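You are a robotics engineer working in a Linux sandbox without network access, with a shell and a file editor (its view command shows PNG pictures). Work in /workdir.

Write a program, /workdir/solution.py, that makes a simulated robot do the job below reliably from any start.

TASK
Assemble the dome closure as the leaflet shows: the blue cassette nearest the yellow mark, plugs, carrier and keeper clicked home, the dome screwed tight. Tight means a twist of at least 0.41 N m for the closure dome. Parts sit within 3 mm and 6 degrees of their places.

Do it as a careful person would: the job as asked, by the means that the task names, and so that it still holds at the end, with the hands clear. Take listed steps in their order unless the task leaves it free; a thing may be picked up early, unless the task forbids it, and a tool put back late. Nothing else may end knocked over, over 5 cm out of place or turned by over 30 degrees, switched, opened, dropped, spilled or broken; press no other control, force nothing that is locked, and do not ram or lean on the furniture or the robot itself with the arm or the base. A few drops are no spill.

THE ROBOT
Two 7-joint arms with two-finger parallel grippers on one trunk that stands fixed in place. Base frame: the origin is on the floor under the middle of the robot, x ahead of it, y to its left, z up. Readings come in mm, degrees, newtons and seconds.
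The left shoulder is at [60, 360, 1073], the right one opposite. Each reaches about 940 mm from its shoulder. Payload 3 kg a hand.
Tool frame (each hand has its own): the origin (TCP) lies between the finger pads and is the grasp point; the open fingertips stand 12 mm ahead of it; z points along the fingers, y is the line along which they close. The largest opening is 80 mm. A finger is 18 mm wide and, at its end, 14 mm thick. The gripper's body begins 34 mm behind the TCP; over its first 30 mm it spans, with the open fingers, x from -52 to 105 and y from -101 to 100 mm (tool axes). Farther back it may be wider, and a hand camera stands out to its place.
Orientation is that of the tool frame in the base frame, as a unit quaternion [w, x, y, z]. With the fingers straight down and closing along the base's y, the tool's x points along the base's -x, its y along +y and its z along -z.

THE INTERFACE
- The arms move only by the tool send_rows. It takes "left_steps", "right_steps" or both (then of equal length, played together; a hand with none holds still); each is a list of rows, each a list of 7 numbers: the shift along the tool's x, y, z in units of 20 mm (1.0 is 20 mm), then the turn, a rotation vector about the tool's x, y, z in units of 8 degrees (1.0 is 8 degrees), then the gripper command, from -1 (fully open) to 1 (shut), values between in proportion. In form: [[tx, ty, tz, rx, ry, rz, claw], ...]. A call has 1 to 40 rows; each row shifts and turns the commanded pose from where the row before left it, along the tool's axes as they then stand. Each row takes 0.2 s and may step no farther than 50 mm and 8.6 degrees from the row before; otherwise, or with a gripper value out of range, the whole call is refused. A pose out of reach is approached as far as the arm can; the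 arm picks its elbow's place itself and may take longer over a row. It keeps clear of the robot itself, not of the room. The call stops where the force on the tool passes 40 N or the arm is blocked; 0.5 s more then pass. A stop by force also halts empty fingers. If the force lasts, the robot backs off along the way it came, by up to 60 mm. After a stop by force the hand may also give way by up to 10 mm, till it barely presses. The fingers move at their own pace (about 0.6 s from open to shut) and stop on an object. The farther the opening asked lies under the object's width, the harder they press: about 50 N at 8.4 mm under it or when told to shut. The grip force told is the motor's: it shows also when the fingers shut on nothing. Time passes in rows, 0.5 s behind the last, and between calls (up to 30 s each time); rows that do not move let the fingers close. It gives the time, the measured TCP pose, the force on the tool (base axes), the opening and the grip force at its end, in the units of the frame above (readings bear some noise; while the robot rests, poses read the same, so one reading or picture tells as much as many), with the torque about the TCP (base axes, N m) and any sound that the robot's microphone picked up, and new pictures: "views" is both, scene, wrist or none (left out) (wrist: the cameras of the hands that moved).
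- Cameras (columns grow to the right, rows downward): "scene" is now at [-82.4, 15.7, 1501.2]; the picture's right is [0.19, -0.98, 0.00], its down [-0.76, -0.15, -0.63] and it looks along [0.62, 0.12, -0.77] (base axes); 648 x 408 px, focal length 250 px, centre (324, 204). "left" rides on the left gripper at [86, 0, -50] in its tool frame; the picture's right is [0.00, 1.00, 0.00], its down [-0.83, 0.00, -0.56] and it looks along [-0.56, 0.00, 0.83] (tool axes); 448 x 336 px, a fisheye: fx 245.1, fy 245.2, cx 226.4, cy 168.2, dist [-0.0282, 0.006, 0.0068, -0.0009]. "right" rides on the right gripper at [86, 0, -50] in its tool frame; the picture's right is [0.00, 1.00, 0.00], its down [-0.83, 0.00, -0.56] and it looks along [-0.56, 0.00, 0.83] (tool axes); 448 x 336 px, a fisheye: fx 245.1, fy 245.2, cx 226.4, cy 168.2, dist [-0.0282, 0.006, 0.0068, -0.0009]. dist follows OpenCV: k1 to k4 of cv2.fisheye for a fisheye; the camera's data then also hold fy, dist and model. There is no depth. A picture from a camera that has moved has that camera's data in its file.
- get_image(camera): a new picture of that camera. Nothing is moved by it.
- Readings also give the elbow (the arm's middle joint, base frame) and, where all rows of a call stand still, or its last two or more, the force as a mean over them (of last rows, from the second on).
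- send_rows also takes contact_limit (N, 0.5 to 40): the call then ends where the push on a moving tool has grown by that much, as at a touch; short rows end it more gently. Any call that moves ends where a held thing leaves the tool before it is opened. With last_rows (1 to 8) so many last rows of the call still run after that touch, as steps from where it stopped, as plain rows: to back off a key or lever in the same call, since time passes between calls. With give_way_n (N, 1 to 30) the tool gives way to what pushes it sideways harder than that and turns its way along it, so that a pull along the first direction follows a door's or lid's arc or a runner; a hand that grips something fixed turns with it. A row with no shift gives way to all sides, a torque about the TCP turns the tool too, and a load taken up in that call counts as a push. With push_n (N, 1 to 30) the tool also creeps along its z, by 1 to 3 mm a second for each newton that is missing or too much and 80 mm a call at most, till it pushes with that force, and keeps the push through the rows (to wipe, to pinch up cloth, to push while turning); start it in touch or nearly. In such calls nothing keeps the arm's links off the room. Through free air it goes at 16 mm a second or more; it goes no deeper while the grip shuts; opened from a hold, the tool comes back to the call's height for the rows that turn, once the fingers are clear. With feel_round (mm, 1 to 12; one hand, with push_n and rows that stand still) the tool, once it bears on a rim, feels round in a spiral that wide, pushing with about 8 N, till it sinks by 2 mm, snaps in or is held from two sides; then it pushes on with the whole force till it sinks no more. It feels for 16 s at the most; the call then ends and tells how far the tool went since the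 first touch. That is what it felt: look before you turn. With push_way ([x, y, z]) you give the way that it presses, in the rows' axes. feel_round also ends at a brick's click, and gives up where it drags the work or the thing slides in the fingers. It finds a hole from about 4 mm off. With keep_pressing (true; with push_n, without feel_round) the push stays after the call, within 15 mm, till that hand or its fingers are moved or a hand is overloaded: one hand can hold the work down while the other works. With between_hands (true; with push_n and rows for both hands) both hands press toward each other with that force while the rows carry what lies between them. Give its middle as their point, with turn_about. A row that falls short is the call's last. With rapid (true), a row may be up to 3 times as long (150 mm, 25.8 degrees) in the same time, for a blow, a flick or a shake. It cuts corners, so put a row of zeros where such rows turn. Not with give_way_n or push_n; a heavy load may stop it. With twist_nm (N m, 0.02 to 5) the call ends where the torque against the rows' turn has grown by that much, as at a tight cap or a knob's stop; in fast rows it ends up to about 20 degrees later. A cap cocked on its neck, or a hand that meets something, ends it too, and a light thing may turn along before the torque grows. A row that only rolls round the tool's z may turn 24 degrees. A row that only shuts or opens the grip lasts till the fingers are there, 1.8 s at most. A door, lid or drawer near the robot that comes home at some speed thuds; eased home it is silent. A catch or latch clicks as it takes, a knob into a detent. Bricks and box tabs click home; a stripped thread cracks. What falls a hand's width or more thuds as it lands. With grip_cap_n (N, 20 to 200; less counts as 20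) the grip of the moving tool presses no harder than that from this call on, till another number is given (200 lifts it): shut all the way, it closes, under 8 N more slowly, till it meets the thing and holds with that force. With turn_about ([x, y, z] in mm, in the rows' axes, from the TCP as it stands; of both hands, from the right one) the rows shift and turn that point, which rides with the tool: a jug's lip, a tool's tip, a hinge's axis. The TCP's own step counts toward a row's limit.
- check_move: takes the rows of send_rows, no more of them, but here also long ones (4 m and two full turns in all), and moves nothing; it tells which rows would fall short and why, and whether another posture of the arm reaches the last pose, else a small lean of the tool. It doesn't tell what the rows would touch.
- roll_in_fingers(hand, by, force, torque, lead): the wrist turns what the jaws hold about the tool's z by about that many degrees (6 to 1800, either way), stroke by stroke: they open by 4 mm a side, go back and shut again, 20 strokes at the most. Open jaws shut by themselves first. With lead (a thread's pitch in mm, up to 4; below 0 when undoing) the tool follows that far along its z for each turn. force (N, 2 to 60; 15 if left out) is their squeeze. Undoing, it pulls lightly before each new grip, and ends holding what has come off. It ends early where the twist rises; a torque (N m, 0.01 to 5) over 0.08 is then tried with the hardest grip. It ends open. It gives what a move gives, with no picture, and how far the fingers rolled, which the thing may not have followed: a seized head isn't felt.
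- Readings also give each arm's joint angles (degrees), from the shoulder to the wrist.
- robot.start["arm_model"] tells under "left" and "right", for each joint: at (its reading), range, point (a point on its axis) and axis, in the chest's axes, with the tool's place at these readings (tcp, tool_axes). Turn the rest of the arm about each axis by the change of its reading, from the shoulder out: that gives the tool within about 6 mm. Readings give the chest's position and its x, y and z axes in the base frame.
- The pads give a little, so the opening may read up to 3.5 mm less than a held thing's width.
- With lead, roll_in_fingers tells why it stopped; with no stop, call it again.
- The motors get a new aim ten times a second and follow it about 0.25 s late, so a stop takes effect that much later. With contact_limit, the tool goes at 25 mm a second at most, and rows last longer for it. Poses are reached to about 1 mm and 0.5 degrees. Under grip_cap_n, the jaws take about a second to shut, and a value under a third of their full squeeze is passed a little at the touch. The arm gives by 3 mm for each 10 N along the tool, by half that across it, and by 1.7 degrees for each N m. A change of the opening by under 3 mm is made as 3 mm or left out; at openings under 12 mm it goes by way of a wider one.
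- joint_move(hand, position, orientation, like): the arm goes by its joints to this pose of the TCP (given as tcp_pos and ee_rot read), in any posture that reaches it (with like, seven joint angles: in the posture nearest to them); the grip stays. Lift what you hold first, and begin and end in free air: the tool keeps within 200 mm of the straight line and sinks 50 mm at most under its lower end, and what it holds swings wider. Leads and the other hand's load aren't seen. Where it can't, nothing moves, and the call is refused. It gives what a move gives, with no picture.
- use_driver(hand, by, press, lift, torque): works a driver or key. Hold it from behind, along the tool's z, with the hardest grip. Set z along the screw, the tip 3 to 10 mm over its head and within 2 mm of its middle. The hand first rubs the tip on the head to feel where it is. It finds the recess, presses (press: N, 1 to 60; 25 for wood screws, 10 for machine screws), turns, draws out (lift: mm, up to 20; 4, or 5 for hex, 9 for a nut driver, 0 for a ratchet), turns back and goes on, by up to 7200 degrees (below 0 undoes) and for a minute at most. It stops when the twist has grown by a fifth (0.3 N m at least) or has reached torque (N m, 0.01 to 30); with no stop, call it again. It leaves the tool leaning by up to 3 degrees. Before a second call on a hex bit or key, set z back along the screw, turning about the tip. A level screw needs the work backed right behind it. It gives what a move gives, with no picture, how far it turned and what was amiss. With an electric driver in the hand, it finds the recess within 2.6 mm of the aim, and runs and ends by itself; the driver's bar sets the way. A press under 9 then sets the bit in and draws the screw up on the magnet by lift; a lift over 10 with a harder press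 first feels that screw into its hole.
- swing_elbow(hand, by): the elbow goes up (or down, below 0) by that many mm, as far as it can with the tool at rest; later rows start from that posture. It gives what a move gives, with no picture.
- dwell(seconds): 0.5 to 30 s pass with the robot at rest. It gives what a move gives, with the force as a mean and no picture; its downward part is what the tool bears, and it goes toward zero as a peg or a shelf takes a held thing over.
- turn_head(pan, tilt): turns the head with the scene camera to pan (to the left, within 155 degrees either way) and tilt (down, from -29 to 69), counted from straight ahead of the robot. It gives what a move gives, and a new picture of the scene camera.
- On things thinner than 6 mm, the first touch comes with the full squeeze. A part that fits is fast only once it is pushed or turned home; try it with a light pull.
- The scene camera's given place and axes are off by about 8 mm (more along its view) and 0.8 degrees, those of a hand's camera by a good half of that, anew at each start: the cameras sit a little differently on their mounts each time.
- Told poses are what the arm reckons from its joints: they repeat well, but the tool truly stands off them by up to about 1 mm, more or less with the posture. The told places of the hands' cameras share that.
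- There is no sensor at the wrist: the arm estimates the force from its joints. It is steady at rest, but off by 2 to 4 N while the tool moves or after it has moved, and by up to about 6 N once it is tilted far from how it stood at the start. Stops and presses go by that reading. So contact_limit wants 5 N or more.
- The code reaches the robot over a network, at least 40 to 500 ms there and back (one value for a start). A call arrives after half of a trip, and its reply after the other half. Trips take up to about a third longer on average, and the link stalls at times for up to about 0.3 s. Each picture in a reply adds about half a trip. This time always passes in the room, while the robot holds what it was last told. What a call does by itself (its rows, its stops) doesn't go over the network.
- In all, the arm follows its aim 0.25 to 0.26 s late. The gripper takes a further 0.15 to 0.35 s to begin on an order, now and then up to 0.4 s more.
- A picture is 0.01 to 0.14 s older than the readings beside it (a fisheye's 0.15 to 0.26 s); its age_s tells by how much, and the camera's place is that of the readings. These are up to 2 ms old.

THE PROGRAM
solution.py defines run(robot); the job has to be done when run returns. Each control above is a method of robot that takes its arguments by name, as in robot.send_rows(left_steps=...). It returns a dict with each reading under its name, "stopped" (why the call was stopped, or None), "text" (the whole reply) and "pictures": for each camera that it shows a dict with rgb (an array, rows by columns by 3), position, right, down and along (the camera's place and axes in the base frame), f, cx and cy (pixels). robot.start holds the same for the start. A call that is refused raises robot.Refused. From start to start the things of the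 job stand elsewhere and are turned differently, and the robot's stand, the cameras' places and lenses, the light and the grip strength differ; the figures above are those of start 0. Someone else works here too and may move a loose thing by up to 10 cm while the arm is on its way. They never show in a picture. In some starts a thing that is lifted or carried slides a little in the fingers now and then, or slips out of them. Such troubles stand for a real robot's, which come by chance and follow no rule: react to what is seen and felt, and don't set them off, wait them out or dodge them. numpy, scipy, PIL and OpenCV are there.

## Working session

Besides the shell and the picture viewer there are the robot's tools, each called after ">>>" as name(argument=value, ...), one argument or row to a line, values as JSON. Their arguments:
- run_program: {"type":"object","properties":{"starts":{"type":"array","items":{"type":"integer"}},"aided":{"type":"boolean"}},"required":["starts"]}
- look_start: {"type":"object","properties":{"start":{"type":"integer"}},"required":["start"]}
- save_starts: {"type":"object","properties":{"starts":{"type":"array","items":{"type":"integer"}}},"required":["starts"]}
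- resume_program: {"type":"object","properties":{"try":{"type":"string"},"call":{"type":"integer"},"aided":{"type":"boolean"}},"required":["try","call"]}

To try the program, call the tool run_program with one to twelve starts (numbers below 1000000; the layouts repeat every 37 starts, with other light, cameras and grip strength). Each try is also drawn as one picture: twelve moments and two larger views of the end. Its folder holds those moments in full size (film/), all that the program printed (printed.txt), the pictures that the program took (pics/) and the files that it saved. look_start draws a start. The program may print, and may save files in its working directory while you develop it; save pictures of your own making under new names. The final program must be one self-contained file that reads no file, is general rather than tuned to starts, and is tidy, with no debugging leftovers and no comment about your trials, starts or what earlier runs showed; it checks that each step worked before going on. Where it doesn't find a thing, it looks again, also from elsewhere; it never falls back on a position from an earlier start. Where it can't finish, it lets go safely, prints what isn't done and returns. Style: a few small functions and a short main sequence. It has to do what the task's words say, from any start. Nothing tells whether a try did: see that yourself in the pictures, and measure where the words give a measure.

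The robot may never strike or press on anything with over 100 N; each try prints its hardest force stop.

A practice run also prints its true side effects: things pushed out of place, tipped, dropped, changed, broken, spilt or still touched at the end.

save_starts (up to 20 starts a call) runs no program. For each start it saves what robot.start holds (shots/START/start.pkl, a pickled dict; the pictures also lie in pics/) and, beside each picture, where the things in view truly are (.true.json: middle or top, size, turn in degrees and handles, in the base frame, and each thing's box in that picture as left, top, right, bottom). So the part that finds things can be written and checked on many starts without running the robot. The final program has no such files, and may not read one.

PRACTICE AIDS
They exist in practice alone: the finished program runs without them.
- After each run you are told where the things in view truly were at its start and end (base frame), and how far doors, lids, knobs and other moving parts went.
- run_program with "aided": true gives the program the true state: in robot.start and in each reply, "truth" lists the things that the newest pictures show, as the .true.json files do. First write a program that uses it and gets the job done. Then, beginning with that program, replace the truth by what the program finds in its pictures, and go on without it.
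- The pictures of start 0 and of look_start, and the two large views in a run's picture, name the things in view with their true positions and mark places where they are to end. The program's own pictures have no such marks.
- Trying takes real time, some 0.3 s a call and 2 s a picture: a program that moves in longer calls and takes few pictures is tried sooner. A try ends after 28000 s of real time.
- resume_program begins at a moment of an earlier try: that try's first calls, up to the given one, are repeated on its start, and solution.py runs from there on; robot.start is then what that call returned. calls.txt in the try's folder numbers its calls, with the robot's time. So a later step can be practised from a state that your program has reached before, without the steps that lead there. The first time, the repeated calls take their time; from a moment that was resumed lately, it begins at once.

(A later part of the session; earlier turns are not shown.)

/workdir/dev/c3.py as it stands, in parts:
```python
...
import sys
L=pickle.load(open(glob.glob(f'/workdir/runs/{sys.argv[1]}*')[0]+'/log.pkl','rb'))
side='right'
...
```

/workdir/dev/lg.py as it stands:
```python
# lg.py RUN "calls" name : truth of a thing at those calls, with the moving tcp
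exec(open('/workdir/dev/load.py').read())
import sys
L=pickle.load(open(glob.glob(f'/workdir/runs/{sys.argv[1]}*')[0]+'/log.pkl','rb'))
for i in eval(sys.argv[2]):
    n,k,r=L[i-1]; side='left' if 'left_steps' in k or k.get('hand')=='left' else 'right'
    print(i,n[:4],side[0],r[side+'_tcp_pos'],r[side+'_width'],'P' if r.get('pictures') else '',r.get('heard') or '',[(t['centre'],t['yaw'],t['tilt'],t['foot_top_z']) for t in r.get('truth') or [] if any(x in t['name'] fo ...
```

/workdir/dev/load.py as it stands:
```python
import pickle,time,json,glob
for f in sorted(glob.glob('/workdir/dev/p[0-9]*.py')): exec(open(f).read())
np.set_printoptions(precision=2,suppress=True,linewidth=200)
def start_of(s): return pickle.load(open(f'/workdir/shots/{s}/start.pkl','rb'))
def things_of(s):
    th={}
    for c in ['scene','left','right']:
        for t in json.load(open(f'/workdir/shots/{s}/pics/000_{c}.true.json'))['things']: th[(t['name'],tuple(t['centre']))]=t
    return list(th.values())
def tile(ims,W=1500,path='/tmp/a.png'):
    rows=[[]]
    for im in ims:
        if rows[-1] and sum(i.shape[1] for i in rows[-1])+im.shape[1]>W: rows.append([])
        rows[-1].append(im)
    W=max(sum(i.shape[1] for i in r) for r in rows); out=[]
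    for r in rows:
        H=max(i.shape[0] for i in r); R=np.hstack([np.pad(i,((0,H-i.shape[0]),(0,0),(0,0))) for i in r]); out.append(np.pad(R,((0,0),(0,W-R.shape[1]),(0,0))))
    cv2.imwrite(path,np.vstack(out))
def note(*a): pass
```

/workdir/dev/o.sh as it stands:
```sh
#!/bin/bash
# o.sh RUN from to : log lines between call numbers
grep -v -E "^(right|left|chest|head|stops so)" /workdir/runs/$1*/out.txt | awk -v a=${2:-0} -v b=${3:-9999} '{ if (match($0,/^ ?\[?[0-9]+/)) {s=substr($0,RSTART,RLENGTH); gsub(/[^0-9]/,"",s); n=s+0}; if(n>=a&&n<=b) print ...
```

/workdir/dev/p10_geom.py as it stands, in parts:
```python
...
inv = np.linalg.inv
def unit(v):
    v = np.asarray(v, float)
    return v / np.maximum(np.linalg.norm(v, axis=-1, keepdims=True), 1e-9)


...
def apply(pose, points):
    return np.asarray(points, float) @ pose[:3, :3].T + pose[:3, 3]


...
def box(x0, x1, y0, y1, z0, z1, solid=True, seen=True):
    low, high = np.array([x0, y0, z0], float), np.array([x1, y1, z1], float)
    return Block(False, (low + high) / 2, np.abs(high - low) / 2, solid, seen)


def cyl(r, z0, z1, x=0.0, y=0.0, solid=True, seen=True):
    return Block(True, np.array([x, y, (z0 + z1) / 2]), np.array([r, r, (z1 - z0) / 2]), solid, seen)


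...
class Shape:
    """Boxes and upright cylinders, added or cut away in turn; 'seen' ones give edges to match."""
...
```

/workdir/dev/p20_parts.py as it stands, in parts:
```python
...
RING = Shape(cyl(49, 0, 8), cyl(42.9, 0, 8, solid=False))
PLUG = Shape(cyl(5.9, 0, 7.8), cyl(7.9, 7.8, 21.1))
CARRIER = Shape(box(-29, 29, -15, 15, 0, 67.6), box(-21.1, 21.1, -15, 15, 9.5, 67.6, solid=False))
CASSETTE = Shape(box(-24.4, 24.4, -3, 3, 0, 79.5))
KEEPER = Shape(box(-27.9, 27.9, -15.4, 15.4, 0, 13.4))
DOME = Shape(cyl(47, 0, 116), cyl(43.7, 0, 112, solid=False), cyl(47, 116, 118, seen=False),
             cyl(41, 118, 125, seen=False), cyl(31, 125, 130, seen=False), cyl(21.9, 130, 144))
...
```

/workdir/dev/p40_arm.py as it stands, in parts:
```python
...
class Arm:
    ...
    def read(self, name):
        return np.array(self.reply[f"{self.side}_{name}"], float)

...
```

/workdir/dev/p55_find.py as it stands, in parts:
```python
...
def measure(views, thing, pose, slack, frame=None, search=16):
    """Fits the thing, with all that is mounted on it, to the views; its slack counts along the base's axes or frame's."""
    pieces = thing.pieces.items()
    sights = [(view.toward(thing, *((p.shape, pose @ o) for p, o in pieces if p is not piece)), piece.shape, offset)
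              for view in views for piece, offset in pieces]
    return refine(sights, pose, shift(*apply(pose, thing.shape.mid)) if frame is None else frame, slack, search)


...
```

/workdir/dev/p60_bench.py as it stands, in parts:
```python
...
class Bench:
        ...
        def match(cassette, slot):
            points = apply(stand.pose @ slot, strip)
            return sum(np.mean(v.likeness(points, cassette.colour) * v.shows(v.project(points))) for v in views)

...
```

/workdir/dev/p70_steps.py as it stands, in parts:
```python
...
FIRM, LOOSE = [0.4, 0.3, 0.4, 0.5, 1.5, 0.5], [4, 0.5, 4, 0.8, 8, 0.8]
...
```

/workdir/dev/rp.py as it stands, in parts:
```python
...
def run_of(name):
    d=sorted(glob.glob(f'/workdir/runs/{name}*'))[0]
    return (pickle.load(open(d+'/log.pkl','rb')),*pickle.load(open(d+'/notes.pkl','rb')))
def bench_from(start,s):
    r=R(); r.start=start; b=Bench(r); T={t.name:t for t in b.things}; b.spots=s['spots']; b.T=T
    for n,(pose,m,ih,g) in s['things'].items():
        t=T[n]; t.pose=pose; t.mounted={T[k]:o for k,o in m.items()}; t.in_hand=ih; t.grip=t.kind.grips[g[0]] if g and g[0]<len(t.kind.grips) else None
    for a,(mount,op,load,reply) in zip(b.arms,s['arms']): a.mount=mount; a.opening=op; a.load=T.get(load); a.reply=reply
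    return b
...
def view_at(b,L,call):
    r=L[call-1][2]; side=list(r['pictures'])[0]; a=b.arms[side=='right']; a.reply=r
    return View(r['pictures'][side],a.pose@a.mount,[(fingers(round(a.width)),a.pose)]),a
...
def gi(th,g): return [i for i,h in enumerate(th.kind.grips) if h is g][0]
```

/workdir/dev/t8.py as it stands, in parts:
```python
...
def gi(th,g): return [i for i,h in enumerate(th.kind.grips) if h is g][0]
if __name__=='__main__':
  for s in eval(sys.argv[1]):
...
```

View /workdir/runs/030_start41/film.png

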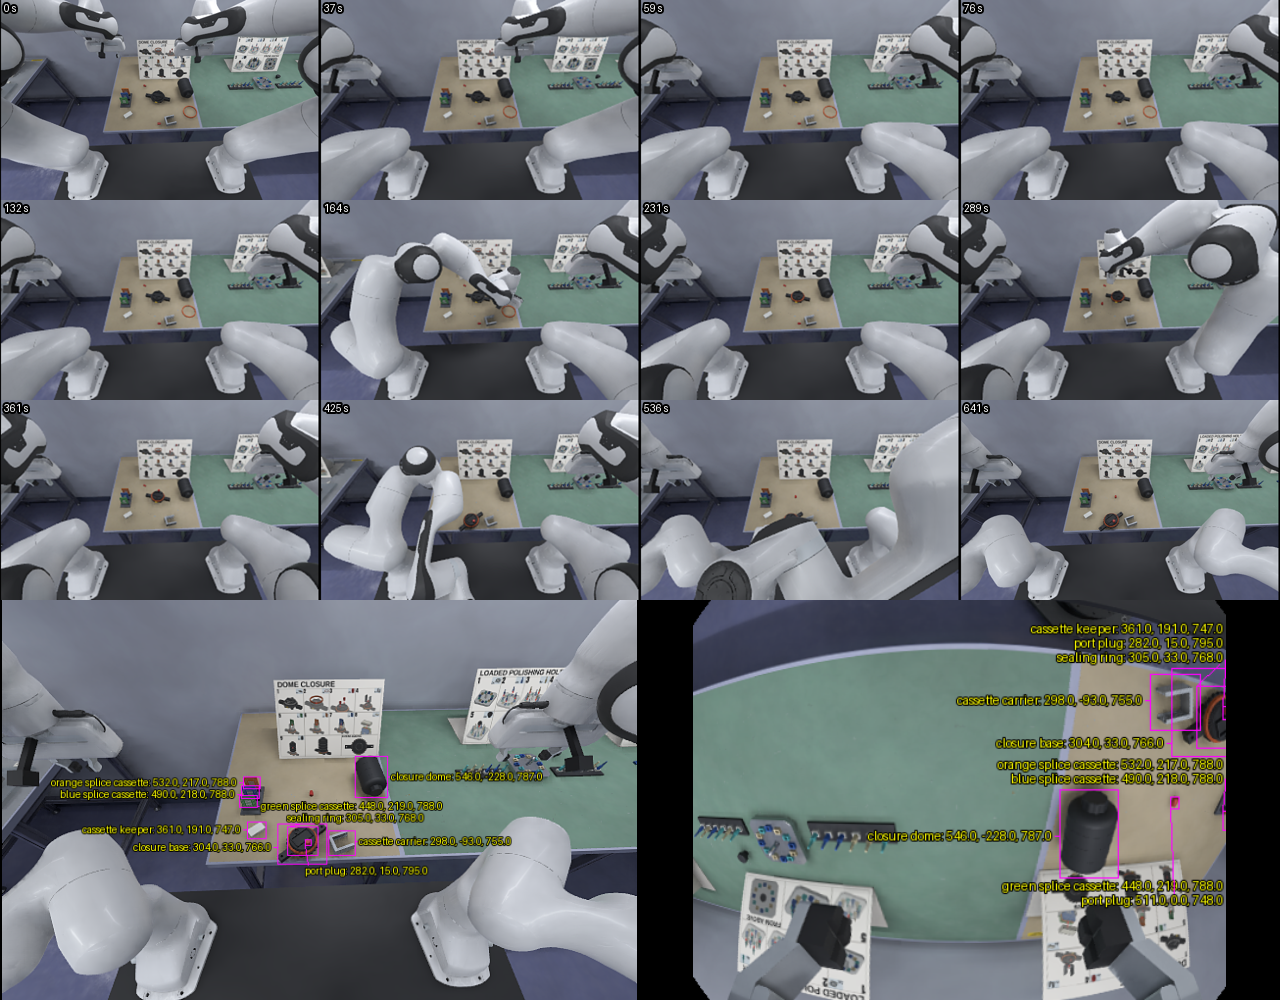

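```bash
cd /workdir/dev; ./o.sh 030_start44 50 215 130 | grep -v -E "TROUBLE|push15|push22"|head -60;  ./o.sh 030_start44 215 500 130 | grep -B3 -E "again" 
```

```text
 51 SWING left [737.5 97. 1059.9 -31.8 -176.9 -0.5] [740. 100. 1063.5 31.3 177.3 -0. ] ht_joint angles: [-4.9, -58.5, -12.8, 155.4
 78 mark [0.19 0.64]
 78 PLAN ring right [0] 0.8 direct
 82 ring found q0.74 n329 [0.2 0.8 -0.1 0. 0. 0. ] E[0. 0. -0.]
 85 ring tracked q0.63 n291 [0.2 0.2 0.2 -0. -0. 0. ] E[0. 1. 0.]
 88 ring held q0.71 n259 [-0.2 0. -0.2 0.3 -0.4 -0.2] E[0. 1. -0.]
 88 ring loose q0.72 n258 [-0.4 0.1 -0.3 0.3 -0.4 -0. ] E[0. 1. -0.]
 91 ring held q0.66 n257 [-0. 0. 0. -0. 0.1 -0. ] E[0. -0. -0.]
 91 ring loose q0.67 n257 [0. 0.1 -0. 0. 0.2 -0. ] E[0. -0. -0.]
 91 base found q0.53 n332 [-0.2 -0.2 0. -0. -0. 0.1] E[1. 0. -0.]
 93 ring held q0.66 n257 [0. 0. -0. 0. 0.1 0. ] E[0. -0. 0.]
 93 ring loose q0.67 n257 [0.1 0.1 -0.1 -0. 0.1 0. ] E[0. -0. 0.]
 93 base tracked q0.56 n319 [-0.1 0.2 0. -0. -0. -0.1] E[0. 1. 0.]
 97 ring seated q0.66 n187 [-0.2 -0.2 -0.1 -0.1 -0.3 -0. ] E[0. 0. -0.]
 97 PLAN first plug right [4] 2.8 [557.5 7.5 747.9 100.8 41.8 -100.8]
 101 first plug found q0.52 n133 [0.1 1.4 -0. -4.1 -0. 0. ] E[-0. 0. -0.]
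 104 first plug tracked q0.45 n120 [0.8 0.3 -0. -0.4 -0. 0. ] E[1. 1. -0.]
 107 first plug held q0.55 n65 [-0.2 0. -0.2 -0. 0.2 -0. ] E[1. 1. 0.]
 107 first plug loose q0.65 n64 [-0.9 0. 0.1 -0. 1. -0. ] E[2. 1. -0.]
 112 PLAN first plug left [0] 1.6 direct
 118 first plug found q0.67 n139 [-1.4 0.4 -0.6 -1.7 -0. 0. ] E[-0. 0. -0.]
 121 first plug tracked q0.59 n143 [0.2 0. 0. 0.1 -0. -0. ] E[0. 0. -0.]
 124 first plug held q0.55 n94 [0.2 -0. 0.2 0. 0.5 0. ] E[1. 1. -0.]
 124 first plug loose q0.67 n90 [1.9 -0. -1.5 0. 0.5 0. ] E[1. 1. 2.]
 127 first plug held q0.63 n90 [-0. -0. -0. 0. -0. -0.] E[2. 1. -0.]
 127 first plug loose q0.67 n90 [0.2 -0.1 -0.2 0.1 -0.2 -0. ] E[2. 1. -0.]
 127 base found q0.66 n489 [-0.6 0.1 0. 0. 0. -0.4] E[-0. 1. 0.]
 129 first plug held q0.59 n90 [0. -0. -0. 0. -0. 0.] E[2. 1. -0.]
 129 first plug loose q0.61 n90 [0.2 -0.1 -0.2 0. -0.2 -0. ] E[2. 1. -0.]
 129 base tracked q0.50 n472 [-0.3 0.3 0.1 0. 0. -0.3] E[-0. 1. 0.]
[131] in (0, 0) [351.4 132.7 813.8] F[-0. 0. 1.] w14.5 touch 
 131 off [0.2 0.3 3.8 0.1 0.3 -0.2]
[134] push30 [359. 135.7 808.3] F[6. 6. 24.] w14.8 
[135] shove [360.5 135.9 806.3] F[-0. 1. 3.] w14.8 the force on the tool passed i
[138] in (1.5, 0) [350.3 132.5 809.6] F[-1. 1. 2.] w14.8 touch 
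 138 off [1.4 0.2 -0.4 0.2 0. 0.1]
[141] push30 [354.8 133.8 805.9] F[3. 6. 27.] w14.8 
[142] shove [356.3 134. 806. ] F[0. 0. 6.] w14.8 the force on the tool passed i
[145] in (-1.5, 0) [353.1 134.1 807.4] F[-0. 3. -2.] w14.8 
 145 off [-1.7 -0.4 -2.6 -0. -0. -0.1]
[148] push30 [353.6 133.7 805.6] F[-6. 4. 29.] w14.8 
[149] shove [354. 133.9 806.1] F[-3. 2. 2.] w14.8 the force on the tool passed i
[152] in (0, 1.3) [351.2 131. 807.1] F[-2. 1. 0.] w14.8 
 152 off [1.1 1.9 -2.9 0. 0.2 0.1]
[155] push30 [351.4 130.8 805.8] F[-7. 4. 29.] w14.8 
[156] shove [351.9 130.5 806.1] F[-2. 1. 5.] w14.8 the force on the tool passed i
[159] in (0, -1.3) [350.6 134.6 806.9] F[1. -0. -0.] w14.8 
 159 off [0.4 -1.6 -3.1 0.4 0. 0. ]
[162] push30 [350.7 134.5 805.8] F[-5. 1. 29.] w14.8 
[163] shove [351.2 134.6 806.4] F[-2. 1. 6.] w14.8 the force on the tool passed i
[166] in (3, 0) [348.9 132.9 807.6] F[-3. -1. -0.] w14.8 
 166 off [2.5 -0.8 -2.4 -0. 0.2 -0.2]
[169] push30 [348.7 132.6 805.9] F[-7. 0. 29.] w14.8 
[170] shove [349. 132.7 806.3] F[-2. -1. 4.] w14.8 the force on the tool passed i
[173] in (-3, 0) [355. 134.6 806.9] F[-2. 1. 0.] w14.8 
 173 off [-3.7 -0. -3.1 0.3 0. -0.1]
[176] push30 [355.4 134.5 804.7] F[-7. 1. 29.] w14.8 
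[177] shove [357.2 135.1 805.9] F[0. 0. 6.] w14.8 the force on the tool passed i
[180] in (0, 0) [351.5 132.7 807. ] F[-1. 2. 0.] w14.8 
 180 off [0.3 0.5 -3. 0.3 -0.1 -0.1]
 262 base found q0.48 n520 [1.2 -1.1 0.2 0.1 -0. 1.1] E[-0. -0. 0.]
 264 second plug held q0.00 n0 [0. 0. -0. -0. -0. 0.] E[1. -1. -0.]
 264 second plug loose q0.00 n0 [0. 0. -0. -0. -0. 0.] E[1. -1. -0.]
second plug: the second plug has slid in the fingers; trying again
--
 344 off [0.3 0.1 0.4 0.1 0.1 -0. ]
 347 green cassette seated q0.64 n64 [-0.4 0. -0.5 -1.1 -0.3 -0.1] E[-1. 1. -1.]
 347 PLAN orange cassette right [2] 1.6 direct
orange cassette: the stand isn't where it was; trying again
```

```bash
cd /workdir/dev; ./o.sh 030_start46 70 130 130 | grep -v -E "TROUBLE|push15|push22"|head -32; ./o.sh 030_start46 300 400 130 | grep -A40 "PLAN blue" | head -42
```

```text
 71 ring seated q0.76 n186 [-0.2 -0.4 -0.3 0.1 0.1 -0. ] E[0. -0. -0.]
 71 PLAN first plug right [9] 2.3 [477.5 67.5 747.9 100.8 41.8 -100.8]
 75 first plug found q0.62 n119 [0.2 1.1 -0. 0.9 -0. -0. ] E[-0. 0. -0.]
 78 first plug tracked q0.44 n119 [0.2 1.4 0.1 0. -0. -0. ] E[0. 2. -0.]
 81 first plug held q0.68 n68 [0. -0.2 -0.1 0. 0. -0. ] E[-0. 2. 0.]
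 81 first plug loose q0.82 n70 [1.4 -0.2 -1.3 -0.1 0.8 0. ] E[-0. 0. 1.]
 86 PLAN first plug left [0] 1.2 direct
 92 first plug found q0.70 n140 [0.6 -0.5 -0. 1. -0.3 -0. ] E[0. -0. -0.]
 95 first plug tracked q0.60 n144 [-0.1 -0.2 -0. -0.2 0.1 0. ] E[0. -1. -0.]
 98 first plug held q0.56 n98 [-0. 0. -0. -0. -0.1 0. ] E[0. -1. -0.]
 98 first plug loose q0.62 n80 [0.9 0. -0.8 -0.1 -2.5 0. ] E[0. -1. 0.]
 101 first plug held q0.48 n98 [-0. -0. -0. 0. 0.1 0. ] E[0. -0. -0.]
 101 first plug loose q0.62 n96 [1. -0. -1.2 -0. 0.6 0. ] E[1. 1. -0.]
 101 base found q0.41 n473 [-0.3 -1.4 0.2 -0. -0. -0.1] E[0. -1. 0.]
 103 first plug held q0.73 n96 [-0. 0. -0. -0. -0. 0.] E[0. 1. 0.]
 103 first plug loose q0.80 n80 [0.6 0. -0.4 -0. -2.7 0. ] E[1. 1. 1.]
 103 base tracked q0.38 n500 [0.1 -0.6 0.1 -0. -0. 0.3] E[0. -2. 0.]
[105] in (0, 0) [567.5 82.2 811.8] F[2. 1. -0.] w14.6 touch 
 105 off [-0.8 0.9 2.6 -0.1 -0. 0.3]
[108] push30 [566.6 82.9 807.1] F[-6. 7. 29.] w14.6 
[109] shove [567.4 83.6 807.4] F[-2. 2. 6.] w14.6 the force on the tool passed i
[112] in (1.5, 0) [565.5 80.8 812.9] F[2. 2. -1.] w14.6 touch 
 112 off [1. -0.8 3.7 -0. 0. -0.1]
[115] push30 [566.1 81.4 807. ] F[-7. 7. 29.] w14.6 
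[116] shove [567.1 82.2 807.2] F[-2. 4. 4.] w14.6 the force on the tool passed i
[119] in (-1.5, 0) [566.2 82.2 809.7] F[2. 0. -2.] w14.6 touch 
 119 off [-0.6 -0.3 0.4 0.1 0.3 0.3]
[122] push30 [566.6 82.8 806.9] F[-8. 3. 29.] w14.6 
[123] shove [567.6 83.9 807.5] F[-1. 3. 5.] w14.6 the force on the tool passed i
[126] in (0, 1.3) [567.7 81.7 812.3] F[1. 1. -0.] w14.6 touch 
 126 off [-0.3 1.1 3.1 -0.2 0. -0. ]
[129] push30 [567.6 82.4 807. ] F[-7. 7. 29.] w14.6 
 317 PLAN blue cassette right [0] 0.7 direct
 321 stand found q0.68 n358 [0.1 -0.4 -0.1 -0. 0. -0. ] E[0. -0. -0.]
 324 stand tracked q0.60 n358 [0.2 0.2 -0. -0. -0. -0. ] E[1. -0. -0.]
 327 blue cassette held q0.64 n116 [0. 0. -0. -0.1 -0.8 0. ] E[1. 0. -0.]
 327 blue cassette loose q0.80 n114 [-0.9 0. -3.3 -0.3 1.3 0.1] E[1. -0. 3.]
 330 blue cassette held q0.74 n114 [-0. -0. -0.1 0. 0.2 0. ] E[-0. 0. 2.]
 330 blue cassette loose q0.74 n115 [0. -0. -0.1 0. 0.2 0. ] E[-0. 0. 2.]
 330 base found q0.69 n798 [0.4 -0.3 -0. -0. 0. 0.7] E[-1. 1. 0.]
 332 blue cassette held q0.67 n115 [-0. 0. -0. -0.1 -0. 0. ] E[-0. 1. 3.]
 332 blue cassette loose q0.66 n115 [0.2 -0. -0.1 -0.1 -0.1 0. ] E[-0. 1. 3.]
 332 base tracked q0.69 n778 [0.1 -0.1 -0. -0. 0. -0.1] E[-1. 1. 0.]
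[334] in (0, 0) [605.9 58. 869.2] F[-2. 0. 2.] w48.2 touch 
 334 off [-0.1 0.8 2.6 0.2 -0. 0.1]
[337] in (1.5, 0) [603.3 58.7 926.1] F[-1. 0. 1.] w48.2 touch 
 337 off [0.4 -2. 59.6 0. -0.1 0.2]
[340] in (-1.5, 0) [606.2 57. 869.4] F[-1. 1. 1.] w48.2 touch 
 340 off [0.5 1. 2.9 -0.2 0.1 -0.2]
[343] in (0, 1.3) [605.2 56.8 869.3] F[0. -0. 1.] w48.2 touch 
 343 off [1.7 0.7 2.7 0.2 -0.4 -0.4]
[346] in (0, -1.3) [604.8 59.8 926.3] F[-2. 1. 1.] w48.2 touch 
 346 off [-1.2 -1.2 59.8 -0.1 -0.1 0.1]
[349] in (3, 0) [603.1 59.4 926.2] F[-2. 1. 1.] w48.2 touch 
 349 off [-0.1 -2.6 59.7 -0.1 -0.1 0.1]
[352] in (-3, 0) [607.5 56.5 924.3] F[-1. 1. 0.] w48.2 touch 
 352 off [0.6 2.7 57.8 0. -0.1 0.1]
[355] in (0, 0) [605.6 57.2 871.3] F[-2. -1. -1.] w48.2 touch 
 355 off [0.8 0.5 4.8 -0.1 -0.1 -0.5]
blue cassette: the blue cassette doesn't go home; trying again
[356] TROUBLE [300.3 460.4 1129.7] F[0. 1. 0.] w69.0 
[356] TROUBLE [605.9 57.1 926.2] F[-1. 1. 0.] w48.2 
 369 base found q0.56 n1037 [-0.1 -1.6 0. 0. 0. -0.2] E[0. -1. 0.]
 373 blue cassette found q0.82 n148 [-0.9 -0.1 0.9 45. 0.5 0.2] E[0. -0. 0.]
 373 PLAN blue cassette right [2] 1.6 direct
 379 blue cassette found q0.83 n135 [-0.3 1.2 -0. -0. 0.4 0. ] E[0. 0. 0.]
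 382 blue cassette tracked q0.87 n110 [-0.2 -0.1 -0.1 -0. -0.1 -0. ] E[-0. 0. -0.]
 385 blue cassette held q0.83 n103 [0. 0. 0. -0.1 -0.2 0.1] E[-0. 0. -0.]
 385 blue cassette loose q0.84 n102 [1.2 0. -0.4 -0. -1.4 0.2] E[-0. 0. 0.]
 388 blue cassette held q0.88 n103 [0. 0. 0. -0. -0. 0.1] E[-0. 0. 0.]
 388 blue cassette loose q0.89 n102 [0.7 0. -0.2 -0. -0.7 0.1] E[-0. -0. 0.]
 388 base found q0.70 n243 [-0.2 0.4 -0.1 -0. 0. 0.2] E[0. -0. -0.]
 390 blue cassette held q0.86 n103 [0. -0. -0. -0. -0.1 0. ] E[-0. 1. 1.]
 390 blue cassette loose q0.86 n102 [0.6 -0. -0.2 0. -0.8 0.1] E[-0. 0. 1.]
```

```bash
cd /workdir/dev; cat > h1.py <<'EOF'
exec(open('rp.py').read())
def held_cases(pattern):
    for d in sorted(glob.glob(f'/workdir/runs/{pattern}')):
        L,start,N=run_of(d.split('/')[-1]); prior=None; last=None
        for rec,s in N:
            if isinstance(rec,tuple) and rec[1]=='tracked' and rec[0]!='base': prior=None
            if isinstance(rec,tuple) and rec[1]=='held':
                b=bench_from(start,s); v,a=view_at(b,L,s['n']); th=b.T[rec[0]]
                if prior is None: prior=inv(a.pose)@rec[3]
                yield d[-2:],s['n'],b,v,a,th,a.pose@prior,rec[4]
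if __name__=='__main__':
  ALT={'plug':[PLUG,Shape(cyl(6,0,8),cyl(8,8,22)),Shape(cyl(6.1,0,8),cyl(8.1,8,21.5))],'cassette':[CASSETTE,Shape(box(-24.5,24.5,-3,3,0,80)),Shape(box(-24.7,24.7,-3,3,0,80))],
       'keeper':[KEEPER,Shape(box(-28,28,-15.5,15.5,0,14))],'carrier':[CARRIER],'ring':[RING],'dome':[DOME]}
  res={}
  for run,n,b,v,a,th,pose,tr in held_cases('030*'):
    k=th.name.split()[-1]; g=gi(th,th.grip) if th.grip else -1
    for j,sh in enumerate(ALT[k]):
        th.shape=sh; f=measure([v],th,pose,LOOSE,a.pose); f0=measure([v],th,pose,FIRM,a.pose)
        mid=apply(pose,sh.mid); ray=unit(v.eye-mid); d=apply(f.pose,sh.mid)-mid
        res.setdefault((k,g,j),[]).append(np.r_[d@ray,d@np.cross(ray,a.pose[:3,1]),(inv(a.pose)@f.pose@inv(pose)@a.pose)[0,2]*57,f0.quality,f.quality,int(run)])
  for key in sorted(res):
    r=np.array(res[key]); print(key,len(r),'med',np.median(r[:,:5],0),'sd',r[:,:3].std(0), [round(np.median(r[r[:,5]==s,0]),1) for s in np.unique(r[:,5])].__repr__().replace('np.float64',''))
EOF
export OMP_NUM_THREADS=1 OPENBLAS_NUM_THREADS=1; time python h1.py
```

```text
('carrier', 0, 0) 15 med [ 0.31  0.13 -0.24  0.58  0.61] sd [0.3  0.13 0.2 ] [(0.6), (-0.0), (0.3), (0.5), (-0.2)]
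('carrier', 4, 0) 1 med [-0.15 -0.04 -0.36  0.61  0.61] sd [0. 0. 0.] [(-0.1)]
('carrier', 5, 0) 1 med [ 0.65 -0.29 -0.17  0.45  0.49] sd [0. 0. 0.] [(0.6)]
('carrier', 9, 0) 1 med [ 1.46 -0.04  0.06  0.52  0.65] sd [0. 0. 0.] [(1.5)]
('cassette', 0, 0) 30 med [ 0.7  -0.66 -0.79  0.62  0.74] sd [0.88 1.   0.99] [(0.5), (0.7), (0.8), (-0.1), (0.9)]
('cassette', 0, 1) 30 med [ 0.13 -0.45 -0.87  0.68  0.74] sd [1.04 1.21 1.05] [(-0.1), (1.4), (0.4), (-0.8), (0.2)]
('cassette', 0, 2) 30 med [-0.69 -0.59 -0.49  0.71  0.74] sd [1.08 1.19 1.  ] [(-1.0), (-0.7), (-0.4), (-1.6), (-0.6)]
('cassette', 1, 0) 12 med [ 0.44 -0.35 -0.17  0.67  0.72] sd [0.45 0.5  0.72] [(0.2), (0.8), (0.6)]
('cassette', 1, 1) 12 med [-0.07 -0.14 -0.24  0.71  0.72] sd [0.92 0.91 0.77] [(-0.4), (0.2), (0.0)]
('cassette', 1, 2) 12 med [-0.58 -0.39 -0.33  0.72  0.71] sd [1.04 0.98 0.98] [(-1.1), (1.3), (-0.6)]
('cassette', 2, 0) 6 med [ 0.1  -0.08 -0.65  0.84  0.85] sd [0.13 0.25 0.56] [(0.2), (-0.0)]
('cassette', 2, 1) 6 med [-0.41  0.25 -0.83  0.76  0.83] sd [0.21 0.25 0.7 ] [(-0.2), (-0.6)]
('cassette', 2, 2) 6 med [-0.9  -0.   -0.46  0.72  0.87] sd [0.15 0.3  0.3 ] [(-0.8), (-1.0)]
('dome', 1, 0) 3 med [ 0.19 -0.03  0.46  0.62  0.63] sd [0.09 0.03 0.06] [(0.2)]
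('dome', 2, 0) 3 med [-0.64  0.1  -0.15  0.52  0.56] sd [0.1  0.09 0.23] [(-0.6)]
('dome', 3, 0) 9 med [-0.47 -0.03 -0.09  0.67  0.7 ] sd [0.59 0.47 0.16] [(-0.4), (-0.0), (-1.4)]
('dome', 5, 0) 2 med [-4.29 -1.93 -3.49  0.23  0.44] sd [1.5  1.18 2.17] [(-2.8), (-5.8)]
('keeper', 0, 0) 6 med [-0.03 -0.25 -1.09  0.56  0.71] sd [1.05 0.24 0.35] [(-0.2), (0.1)]
('keeper', 0, 1) 6 med [-0.    0.23 -0.86  0.59  0.62] sd [0.69 0.26 0.15] [(0.7), (-0.7)]
('keeper', 1, 0) 3 med [ 0.38 -0.31 -0.52  0.89  0.91] sd [0.23 0.02 0.2 ] [(0.4)]
('keeper', 1, 1) 3 med [-0.46  0.09 -0.52  0.73  0.74] sd [0.14 0.02 0.15] [(-0.5)]
('keeper', 2, 0) 6 med [ 0.23  0.17 -1.9   0.68  0.76] sd [0.96 0.3  0.76] [(0.3), (0.1)]
('keeper', 2, 1) 6 med [-0.72  0.33 -1.84  0.59  0.76] sd [0.94 0.29 0.76] [(-0.7), (-0.8)]
('plug', 0, 0) 55 med [ 1.09 -0.12  0.11  0.56  0.63] sd [0.73 1.01 1.26] [(1.1), (-0.2), (0.9), (1.3), (0.3), (1.6), (1.0), (1.3)]
('plug', 0, 1) 55 med [-0.95  0.21 -2.02  0.5   0.65] sd [0.69 0.26 1.21] [(-1.4), (-1.2), (-0.6), (-1.1), (-1.9), (-0.6), (-0.9), (-1.4)]
('plug', 0, 2) 55 med [-0.02  0.08 -1.18  0.57  0.62] sd [0.67 0.89 1.22] [(-0.3), (-0.5), (-0.2), (0.5), (-0.5), (0.7), (0.2), (0.1)]
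('plug', 3, 0) 1 med [ 1.49 -0.37  4.77  0.37  0.55] sd [0. 0. 0.] [(1.5)]
('plug', 3, 1) 1 med [ 0.39 -0.19  5.57  0.31  0.59] sd [0. 0. 0.] [(0.4)]
('plug', 3, 2) 1 med [-0.29 -0.29  4.98  0.38  0.59] sd [0. 0. 0.] [(-0.3)]
('plug', 4, 0) 1 med [-0.79 -0.31  0.95  0.55  0.65] sd [0. 0. 0.] [(-0.8)]
('plug', 4, 1) 1 med [-2.79 -0.57  1.76  0.3   0.62] sd [0. 0. 0.] [(-2.8)]
('plug', 4, 2) 1 med [-2.73 -0.39  1.24  0.36  0.63] sd [0. 0. 0.] [(-2.7)]
('plug', 8, 0) 4 med [ 1.47 -0.09  0.43  0.82  0.84] sd [0.39 0.1  0.05] [(1.2), (2.2), (1.7)]
('plug', 8, 1) 4 med [ 0.45 -0.09  0.09  0.56  0.84] sd [0.41 0.1  0.04] [(0.1), (1.0), (0.7)]
('plug', 8, 2) 4 med [-0.7  -0.09 -0.23  0.55  0.83] sd [0.44 0.1  0.1 ] [(-1.1), (-0.1), (-0.4)]
('plug', 9, 0) 3 med [ 1.35 -0.17  0.51  0.68  0.82] sd [0.33 0.28 0.22] [(1.2), (1.4), (2.0)]
('plug', 9, 1) 3 med [ 1.16 -0.18  0.44  0.43  0.82] sd [0.99 0.29 0.19] [(2.7), (0.3), (1.2)]
('plug', 9, 2) 3 med [ 0.18 -0.18  0.03  0.44  0.84] sd [1.12 0.29 0.25] [(1.8), (-0.9), (0.2)]
('ring', 0, 0) 25 med [-0.08 -0.24 -0.16  0.67  0.69] sd [0.35 0.24 0.17] [(0.3), (-0.1), (0.2), (-0.5), (-0.3), (-0.0), (-0.8), (-0.1)]
real	0m47.656s
user	0m46.826s
sys	0m0.395s
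```

```bash
cd /workdir/dev; cat > q1.py <<'EOF'
exec(open('rp.py').read())
# notes whose error against the truth or whose quality stands out
import re
for d in sorted(glob.glob(f'/workdir/runs/{sys.argv[1]}*')):
    for l in open(d+'/out.txt'):
        m=re.match(r' (\d+) (.*?) +(held|found|tracked|seated|down) q([\d.]+) n(\d+) (\[.*?\]) *(E\[.*\])?',l)
        if m:
            e=np.abs(np.array(m[7][2:-1].split(),float)).max() if m[7] else 0
            if (e>2.5 or float(m[4])<0.42) and m[2]!='leaflet': print(d[-2:],re.sub(' +',' ',l.strip()))
EOF
python q1.py 030 | head -70
```

```text
37 247 keeper held q0.33 n113 [-0.2 0. -0.1 0. -0.2 -0. ] E[-1. -1. -1.]
37 250 keeper held q0.53 n117 [-0.1 0.1 0. -0. 0.2 -0. ] E[ 2. -1. -3.]
37 270 dome held q0.30 n74 [-0. 0.1 0.1 -0.2 -0.4 0.2] E[-1. -0. 2.]
38 252 second plug tracked q0.33 n141 [-0.1 0.1 -0. -0.1 -0. -0. ] E[-1. 0. -0.]
38 255 second plug held q0.39 n91 [-0.1 -0.2 -0.1 0. -0.1 0. ] E[-0. -1. 0.]
41 34 first plug found q0.62 n292 [ 287.6 -16.3 761.1 -171.2 -55.6 0. ] E[-0. 2. 3.]
41 104 first plug held q0.27 n121 [ 0. 0. -0. -0. 0.1 -0. ] E[ 1. 0. -1.]
41 173 base found q0.53 n673 [-594. 287.2 -0.1 0. -0. 81.9] E[-594. 287. -0.]
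42 62 first plug tracked q0.38 n142 [ 0.8 -0. -0. 0.1 0. 0. ] E[ 1. 0. -0.]
42 65 first plug held q0.37 n88 [-0. -0. -0. 0. 0.2 0. ] E[ 1. 0. -0.]
42 237 dome held q0.15 n66 [ 0. 0. 0. 0. -0. -0.] E[ 0. -0. 2.]
43 126 base found q0.41 n597 [ 0. 0. -0. 0. -0. -1.1] E[-0. -0. -0.]
44 240 first plug held q0.40 n100 [ 0.1 -0. 0.1 -0. 0.1 0. ] E[-0. 0. -0.]
44 264 second plug held q0.00 n0 [ 0. 0. -0. -0. -0. 0.] E[ 1. -1. -0.]
44 296 second plug held q0.36 n12 [-0. 0. -0.1 -0. -0. 0. ] E[-0. 1. 0.]
44 303 second plug seated q0.00 n0 [0. 0. 0. 0. 0. 0.] E[-0. -0. 0.]
44 487 dome down q0.33 n196 [-0.5 0.5 1.1 -0.1 0.1 0. ] E[0. 0. 1.]
45 155 carrier found q0.41 n336 [-0.1 0.6 -0.1 -0. 0.5 0. ] E[-0. 1. -0.]
45 206 green cassette held q0.53 n117 [ 0. -0.1 -0. 0.3 0.3 0.1] E[-1. 1. 5.]
45 226 orange cassette held q0.49 n117 [ 0. -0.1 0. 0.2 0.3 0.1] E[0. 1. 3.]
45 233 orange cassette seated q0.67 n86 [ 0.7 0.3 2.9 -1.4 0. -0.2] E[-0. 1. 3.]
45 262 keeper tracked q0.41 n143 [-0.1 0.5 0. -0. -0. 0.5] E[ 0. 1. -0.]
46 101 base found q0.41 n473 [-0.3 -1.4 0.2 -0. -0. -0.1] E[ 0. -1. 0.]
46 103 base tracked q0.38 n500 [ 0.1 -0.6 0.1 -0. -0. 0.3] E[ 0. -2. 0.]
46 332 blue cassette held q0.67 n115 [-0. 0. -0. -0.1 -0. 0. ] E[-0. 1. 3.]
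```

```bash
cd /workdir/dev; ./o.sh 030_start42 215 330 150 | grep -v -E "loose" | grep -A40 "PLAN dome" | head -34; ./o.sh 030_start45 120 200 150 | grep -v -E "loose|TROUBLE" | grep -A16 "PLAN carrier" | head -20
```

```text
 226 PLAN dome right [5] 4.1 [580.9 50.9 787. 100.8 41.8 -100.8]
 231 dome found q0.79 n143 [-1.6 1.7 -0.2 0.4 -0. -0. ] E[0. -0. -0.]
 234 dome tracked q0.60 n66 [0.2 -1.5 0. -0.2 0. 0. ] E[0. -2. -0.]
 237 dome held q0.15 n66 [0. 0. 0. 0. -0. -0.] E[0. -0. 2.]
dome: no place to put the dome; trying again
[237] TROUBLE [299.7 459. 1130.3] F[-1. -0. -2.] w59.3 
[237] TROUBLE [939.4 -287.5 853.4] F[1. -0. 0.] w4.8 
 249 base found q0.51 n1025 [-0.2 -0.6 -0. -0. -0. 0.2] E[-0. 0. 0.]
 253 dome found q0.86 n186 [-1.3 5.1 0. -5.3 -1.4 -0. ] E[0. -0. -0.]
 253 PLAN dome right [2] 0.3 direct
 259 dome found q0.65 n145 [-0.1 0.7 -0. -0. -0. -0. ] E[-0. 1. -0.]
 262 dome tracked q0.64 n100 [0.2 -0.1 -0. -0.2 -0.1 -0. ] E[-0. 0. -0.]
 265 dome held q0.61 n101 [0. 0. 0.2 0. -0.3 -0. ] E[-0. -0. -0.]
 268 dome held q0.55 n101 [0. 0. 0.1 -0. -0.1 0. ] E[0. 0. 1.]
 270 dome held q0.54 n101 [0. 0. 0. 0. -0. -0.] E[0. -0. -0.]
[272] in (0, 0) [691.3 21.2 928.6] F[-0. -1. 6.] w46.8 
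 272 off [2. 0.3 0.5 -0. -0.3 0. ]
 275 dome seated q0.65 n141 [-0.2 -0.5 0.1 -0.1 -0.2 -0. ] E[-0. -0. 0.]
 281 base found q0.53 n286 [0.1 -0. -0. -0. -0. -0.4] E[-0. 0. 0.]
 284 base tracked q0.45 n214 [-0. 0.2 0. 0. -0. -0. ] E[-0. 0. 0.]
 290 base tracked q0.58 n370 [-0.3 -0.6 0. 0. 0. 0.6] E[-1. -0. 0.]
[292] rolled [690.6 19.4 918.6] F[2. 1. -0.] w71.3 fingers rolled: 900.0 | strokes: 7
[293] rolled [690.4 19.9 917.5] F[1. 0. 1.] w72.0 fingers rolled: 189.0 | strokes: 4 | stopped: the twist at the wrist rose to the torque asked for
 295 twist [-0.06 -0.31]
 298 twist [-0.01 -0.49]
 301 twist [0.15 -0.36]
 304 twist [0.17 -0.76]
 307 twist [0.4 -0.68]
 310 twist [0.64 -1.09]
 313 dome down q0.55 n196 [-0.7 -0.6 -0.6 0.1 0.2 -0. ] E[0. -0. 1.]
The closure is assembled and its dome is tight.
 131 PLAN carrier left [4] 1.6 [563.8 60. 755. 69.3 -69.3 -69.3]
carrier: the carrier isn't where it was; trying again
 145 base found q0.64 n857 [0.1 -0.2 0. -0. -0. -0.1] E[-0. 1. 0.]
 149 carrier found q0.68 n334 [0.4 0.2 -0. 0. 0.1 -0. ] E[-0. 1. -0.]
 149 PLAN carrier left [4] 1.6 [563.8 60. 755. 69.3 -69.3 -69.3]
 155 carrier found q0.41 n336 [-0.1 0.6 -0.1 -0. 0.5 0. ] E[-0. 1. -0.]
 158 carrier tracked q0.47 n288 [0.3 -0.1 -0.1 0. -0.2 -0. ] E[0. 1. -0.]
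 161 carrier held q0.61 n290 [-0.1 -0. 0. 0. -0.4 0. ] E[-0. 1. -1.]
 166 PLAN carrier right [0] 0.6 direct
 172 carrier found q0.59 n336 [-0.4 -0.4 0. 0. -0.2 -0. ] E[-0. 1. 0.]
 175 carrier tracked q0.67 n298 [0.2 -0.2 0.1 -0. -0.1 0. ] E[-0. 1. 0.]
 178 carrier held q0.67 n298 [0.1 0. -0.1 -0.1 -0. -0. ] E[-0. 1. -0.]
 181 carrier held q0.60 n298 [0.1 0. -0.1 -0. 0. -0.1] E[0. 0. 1.]
 181 base found q0.56 n584 [-0.3 -0.4 0.1 0.1 0. 0. ] E[-0. 1. 0.]
 183 carrier held q0.63 n289 [0.1 0. -0.1 -0.1 -0.2 -0.1] E[0. 0. 1.]
 183 base tracked q0.57 n577 [0.2 -0. 0.1 0. 0. 0. ] E[-0. 1. 0.]
[185] in (0, 0) [695.9 -8.5 848. ] F[1. 0. 1.] w58.1 touch 
 185 off [-0. -0.1 6.2 -0.2 0. 0.2]
[186] push15 [695.6 -8.7 847.2] F[-2. -0. 12.] w58.1 
[187] push22 [695.8 -8.4 845.8] F[-4. -1. 20.] w58.1 
```

```bash
cd /workdir/dev; python lg.py 030_start46 "list(range(103,117))" plug base | cut -c1-210; ./o.sh 030_start46 160 260 120 | grep -E "^\[|PLAN|off"; echo; python lg.py 030_start44 "list(range(130,143))" plug  base| cut -c1-210
```

```text
103 send l [566.7, 82.2, 819.5] 14.6 P  [([589.0, 64.0, 766.0], 64.0, 0, [740.0, 792.0]), ([563.0, 75.0, 808.0], 72.0, 1, [797.0, 819.0]), ([459.0, -22.0, 748.0], -94.0, 90, [740.0, 756.0])]
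104 send l [566.7, 82.5, 818.3] 14.6   [([589.0, 64.0, 766.0], 64.0, 0, [740.0, 792.0]), ([563.0, 75.0, 807.0], 72.0, 1, [796.0, 818.0]), ([459.0, -22.0, 748.0], -94.0, 90, [740.0, 756.0])]
105 send l [567.5, 82.2, 811.8] 14.6   [([589.0, 64.0, 766.0], 64.0, 0, [740.0, 792.0]), ([564.0, 75.0, 801.0], 73.0, 1, [790.0, 812.0]), ([459.0, -22.0, 748.0], -94.0, 90, [740.0, 756.0])]
106 send l [566.6, 82.8, 807.3] 14.6   [([589.0, 64.0, 766.0], 64.0, 0, [740.0, 792.0]), ([563.0, 76.0, 796.0], 73.0, 2, [785.0, 807.0]), ([459.0, -22.0, 748.0], -94.0, 90, [740.0, 756.0])]
107 send l [566.6, 82.9, 807.2] 14.6   [([589.0, 64.0, 766.0], 64.0, 0, [740.0, 792.0]), ([563.0, 76.0, 796.0], 73.0, 2, [785.0, 807.0]), ([459.0, -22.0, 748.0], -94.0, 90, [740.0, 756.0])]
108 send l [566.6, 82.9, 807.1] 14.6   [([589.0, 64.0, 766.0], 64.0, 0, [740.0, 792.0]), ([563.0, 76.0, 796.0], 73.0, 2, [785.0, 807.0]), ([459.0, -22.0, 748.0], -94.0, 90, [740.0, 756.0])]
109 send l [567.4, 83.6, 807.4] 14.6   [([589.0, 64.0, 766.0], 63.0, 0, [740.0, 792.0]), ([564.0, 77.0, 796.0], 73.0, 2, [785.0, 808.0]), ([459.0, -22.0, 748.0], -94.0, 90, [740.0, 756.0])]
110 send l [567.1, 82.1, 817.0] 14.6   [([589.0, 64.0, 766.0], 64.0, 0, [740.0, 792.0]), ([563.0, 75.0, 806.0], 73.0, 2, [794.0, 817.0]), ([459.0, -22.0, 748.0], -94.0, 90, [740.0, 756.0])]
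111 send l [566.4, 81.4, 817.9] 14.6   [([589.0, 64.0, 766.0], 64.0, 0, [740.0, 792.0]), ([563.0, 75.0, 807.0], 73.0, 3, [795.0, 818.0]), ([459.0, -22.0, 748.0], -94.0, 90, [740.0, 756.0])]
112 send l [565.5, 80.8, 812.9] 14.6   [([589.0, 64.0, 766.0], 64.0, 0, [740.0, 792.0]), ([562.0, 74.0, 802.0], 74.0, 4, [790.0, 813.0]), ([459.0, -22.0, 748.0], -94.0, 90, [740.0, 756.0])]
113 send l [566.1, 81.4, 807.1] 14.6   [([589.0, 63.0, 766.0], 64.0, 0, [740.0, 792.0]), ([563.0, 75.0, 796.0], 74.0, 5, [784.0, 808.0]), ([459.0, -22.0, 748.0], -94.0, 90, [740.0, 756.0])]
114 send l [566.1, 81.4, 807.0] 14.6   [([589.0, 63.0, 766.0], 64.0, 0, [740.0, 792.0]), ([563.0, 75.0, 796.0], 74.0, 5, [784.0, 808.0]), ([459.0, -22.0, 748.0], -94.0, 90, [740.0, 756.0])]
115 send l [566.1, 81.4, 807.0] 14.6   [([589.0, 63.0, 766.0], 65.0, 0, [740.0, 792.0]), ([563.0, 75.0, 796.0], 74.0, 5, [784.0, 808.0]), ([459.0, -22.0, 748.0], -94.0, 90, [740.0, 756.0])]
116 send l [567.1, 82.2, 807.2] 14.6   [([590.0, 64.0, 766.0], 64.0, 0, [740.0, 792.0]), ([564.0, 76.0, 796.0], 74.0, 5, [785.0, 808.0]), ([459.0, -22.0, 748.0], -94.0, 90, [740.0, 756.0])]
 171 PLAN first plug left [0] 1.2 direct
[188] in (0, 0) [568.8 83.8 809.3] F[2. 2. -1.] w14.4 touch 
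 188 off [-0.1 -0.2 -1.2 0.1 0.2 -0. ]
[189] push15 [569.2 83.5 808.9] F[-2. 4. 14.] w14.4 
[190] push22 [568.9 83.7 807.7] F[-3. 4. 21.] w14.4 heard: snap
 193 PLAN second plug left [8] 2.2 [480.6 -0. 747.9 -127.3 0. 127.3]
 208 PLAN second plug right [0] 1.1 direct
[227] in (0, 0) [621. 46.4 807.5] F[-2. 1. 2.] w14.6 touch 
 227 off [0.1 -0.1 -1.8 0.1 -0. -0.2]
[228] push15 [621.2 46.4 807.3] F[-5. -1. 14.] w14.6 
[229] push22 [621.3 46.5 807.1] F[-6. -2. 21.] w14.6 
[230] push30 [621.6 46.1 806. ] F[-7. -3. 29.] w14.6 heard: snap
 233 PLAN carrier left [5] 1.9 [483.8 20. 755. 69.3 -69.3 -69.3]
 250 PLAN carrier right [0] 0.9 direct

130 send l [350.9, 133.6, 818.7] 14.5   [([323.0, 148.0, 766.0], -128.0, 0, [740.0, 792.0]), ([519.0, -77.0, 748.0], 133.0, 90, [740.0, 756.0]), ([343.0, 130.0, 807.0], 33.0, 0, [796.0, 818.0])]
131 send l [351.4, 132.7, 813.8] 14.5   [([323.0, 148.0, 766.0], -128.0, 0, [740.0, 792.0]), ([519.0, -77.0, 748.0], 133.0, 90, [740.0, 756.0]), ([343.0, 129.0, 802.0], 32.0, 0, [791.0, 813.0])]
132 send l [351.6, 132.7, 813.7] 14.5   [([323.0, 148.0, 766.0], -128.0, 0, [740.0, 792.0]), ([519.0, -77.0, 748.0], 133.0, 90, [740.0, 756.0]), ([343.0, 129.0, 802.0], 32.0, 0, [791.0, 813.0])]
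133 send l [353.3, 133.2, 813.2] 14.5   [([323.0, 148.0, 766.0], -128.0, 0, [740.0, 792.0]), ([519.0, -77.0, 748.0], 133.0, 90, [740.0, 756.0]), ([344.0, 129.0, 802.0], 32.0, 6, [790.0, 814.0])]
134 send l [359.0, 135.7, 808.3] 14.8   [([323.0, 148.0, 766.0], -128.0, 0, [740.0, 792.0]), ([519.0, -77.0, 748.0], 133.0, 90, [740.0, 756.0]), ([348.0, 131.0, 799.0], 34.0, 27, [785.0, 813.0])]
135 send l [360.5, 135.9, 806.3] 14.8   [([323.0, 148.0, 766.0], -128.0, 0, [740.0, 792.0]), ([519.0, -77.0, 748.0], 133.0, 90, [740.0, 756.0]), ([349.0, 131.0, 799.0], 35.0, 35, [785.0, 814.0])]
136 send l [360.3, 136.3, 818.0] 14.8   [([323.0, 148.0, 766.0], -128.0, 0, [740.0, 792.0]), ([519.0, -77.0, 748.0], 133.0, 90, [740.0, 756.0]), ([349.0, 131.0, 811.0], 35.0, 35, [797.0, 825.0])]
137 send l [350.1, 132.7, 818.7] 14.8   [([323.0, 148.0, 766.0], -128.0, 0, [740.0, 792.0]), ([519.0, -77.0, 748.0], 133.0, 90, [740.0, 756.0]), ([339.0, 128.0, 812.0], 35.0, 35, [797.0, 826.0])]
138 send l [350.3, 132.5, 809.6] 14.8   [([323.0, 148.0, 766.0], -128.0, 0, [740.0, 792.0]), ([519.0, -77.0, 748.0], 133.0, 90, [740.0, 756.0]), ([339.0, 128.0, 803.0], 35.0, 36, [788.0, 817.0])]
139 send l [350.9, 132.6, 809.3] 14.8   [([323.0, 148.0, 766.0], -128.0, 0, [740.0, 792.0]), ([519.0, -77.0, 748.0], 133.0, 90, [740.0, 756.0]), ([339.0, 128.0, 802.0], 35.0, 38, [788.0, 817.0])]
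140 send l [353.4, 133.4, 807.4] 14.8   [([323.0, 148.0, 766.0], -128.0, 0, [740.0, 792.0]), ([519.0, -77.0, 748.0], 133.0, 90, [740.0, 756.0]), ([341.0, 128.0, 802.0], 38.0, 47, [788.0, 816.0])]
141 send l [354.8, 133.8, 805.9] 14.8   [([323.0, 148.0, 766.0], -128.0, 0, [740.0, 792.0]), ([519.0, -77.0, 748.0], 133.0, 90, [740.0, 756.0]), ([342.0, 129.0, 802.0], 40.0, 53, [787.0, 816.0])]
142 send l [356.3, 134.0, 806.0] 14.8   [([323.0, 148.0, 766.0], -128.0, 0, [740.0, 792.0]), ([519.0, -77.0, 748.0], 133.0, 90, [740.0, 756.0]), ([344.0, 129.0, 802.0], 42.0, 58, [789.0, 816.0])]
```

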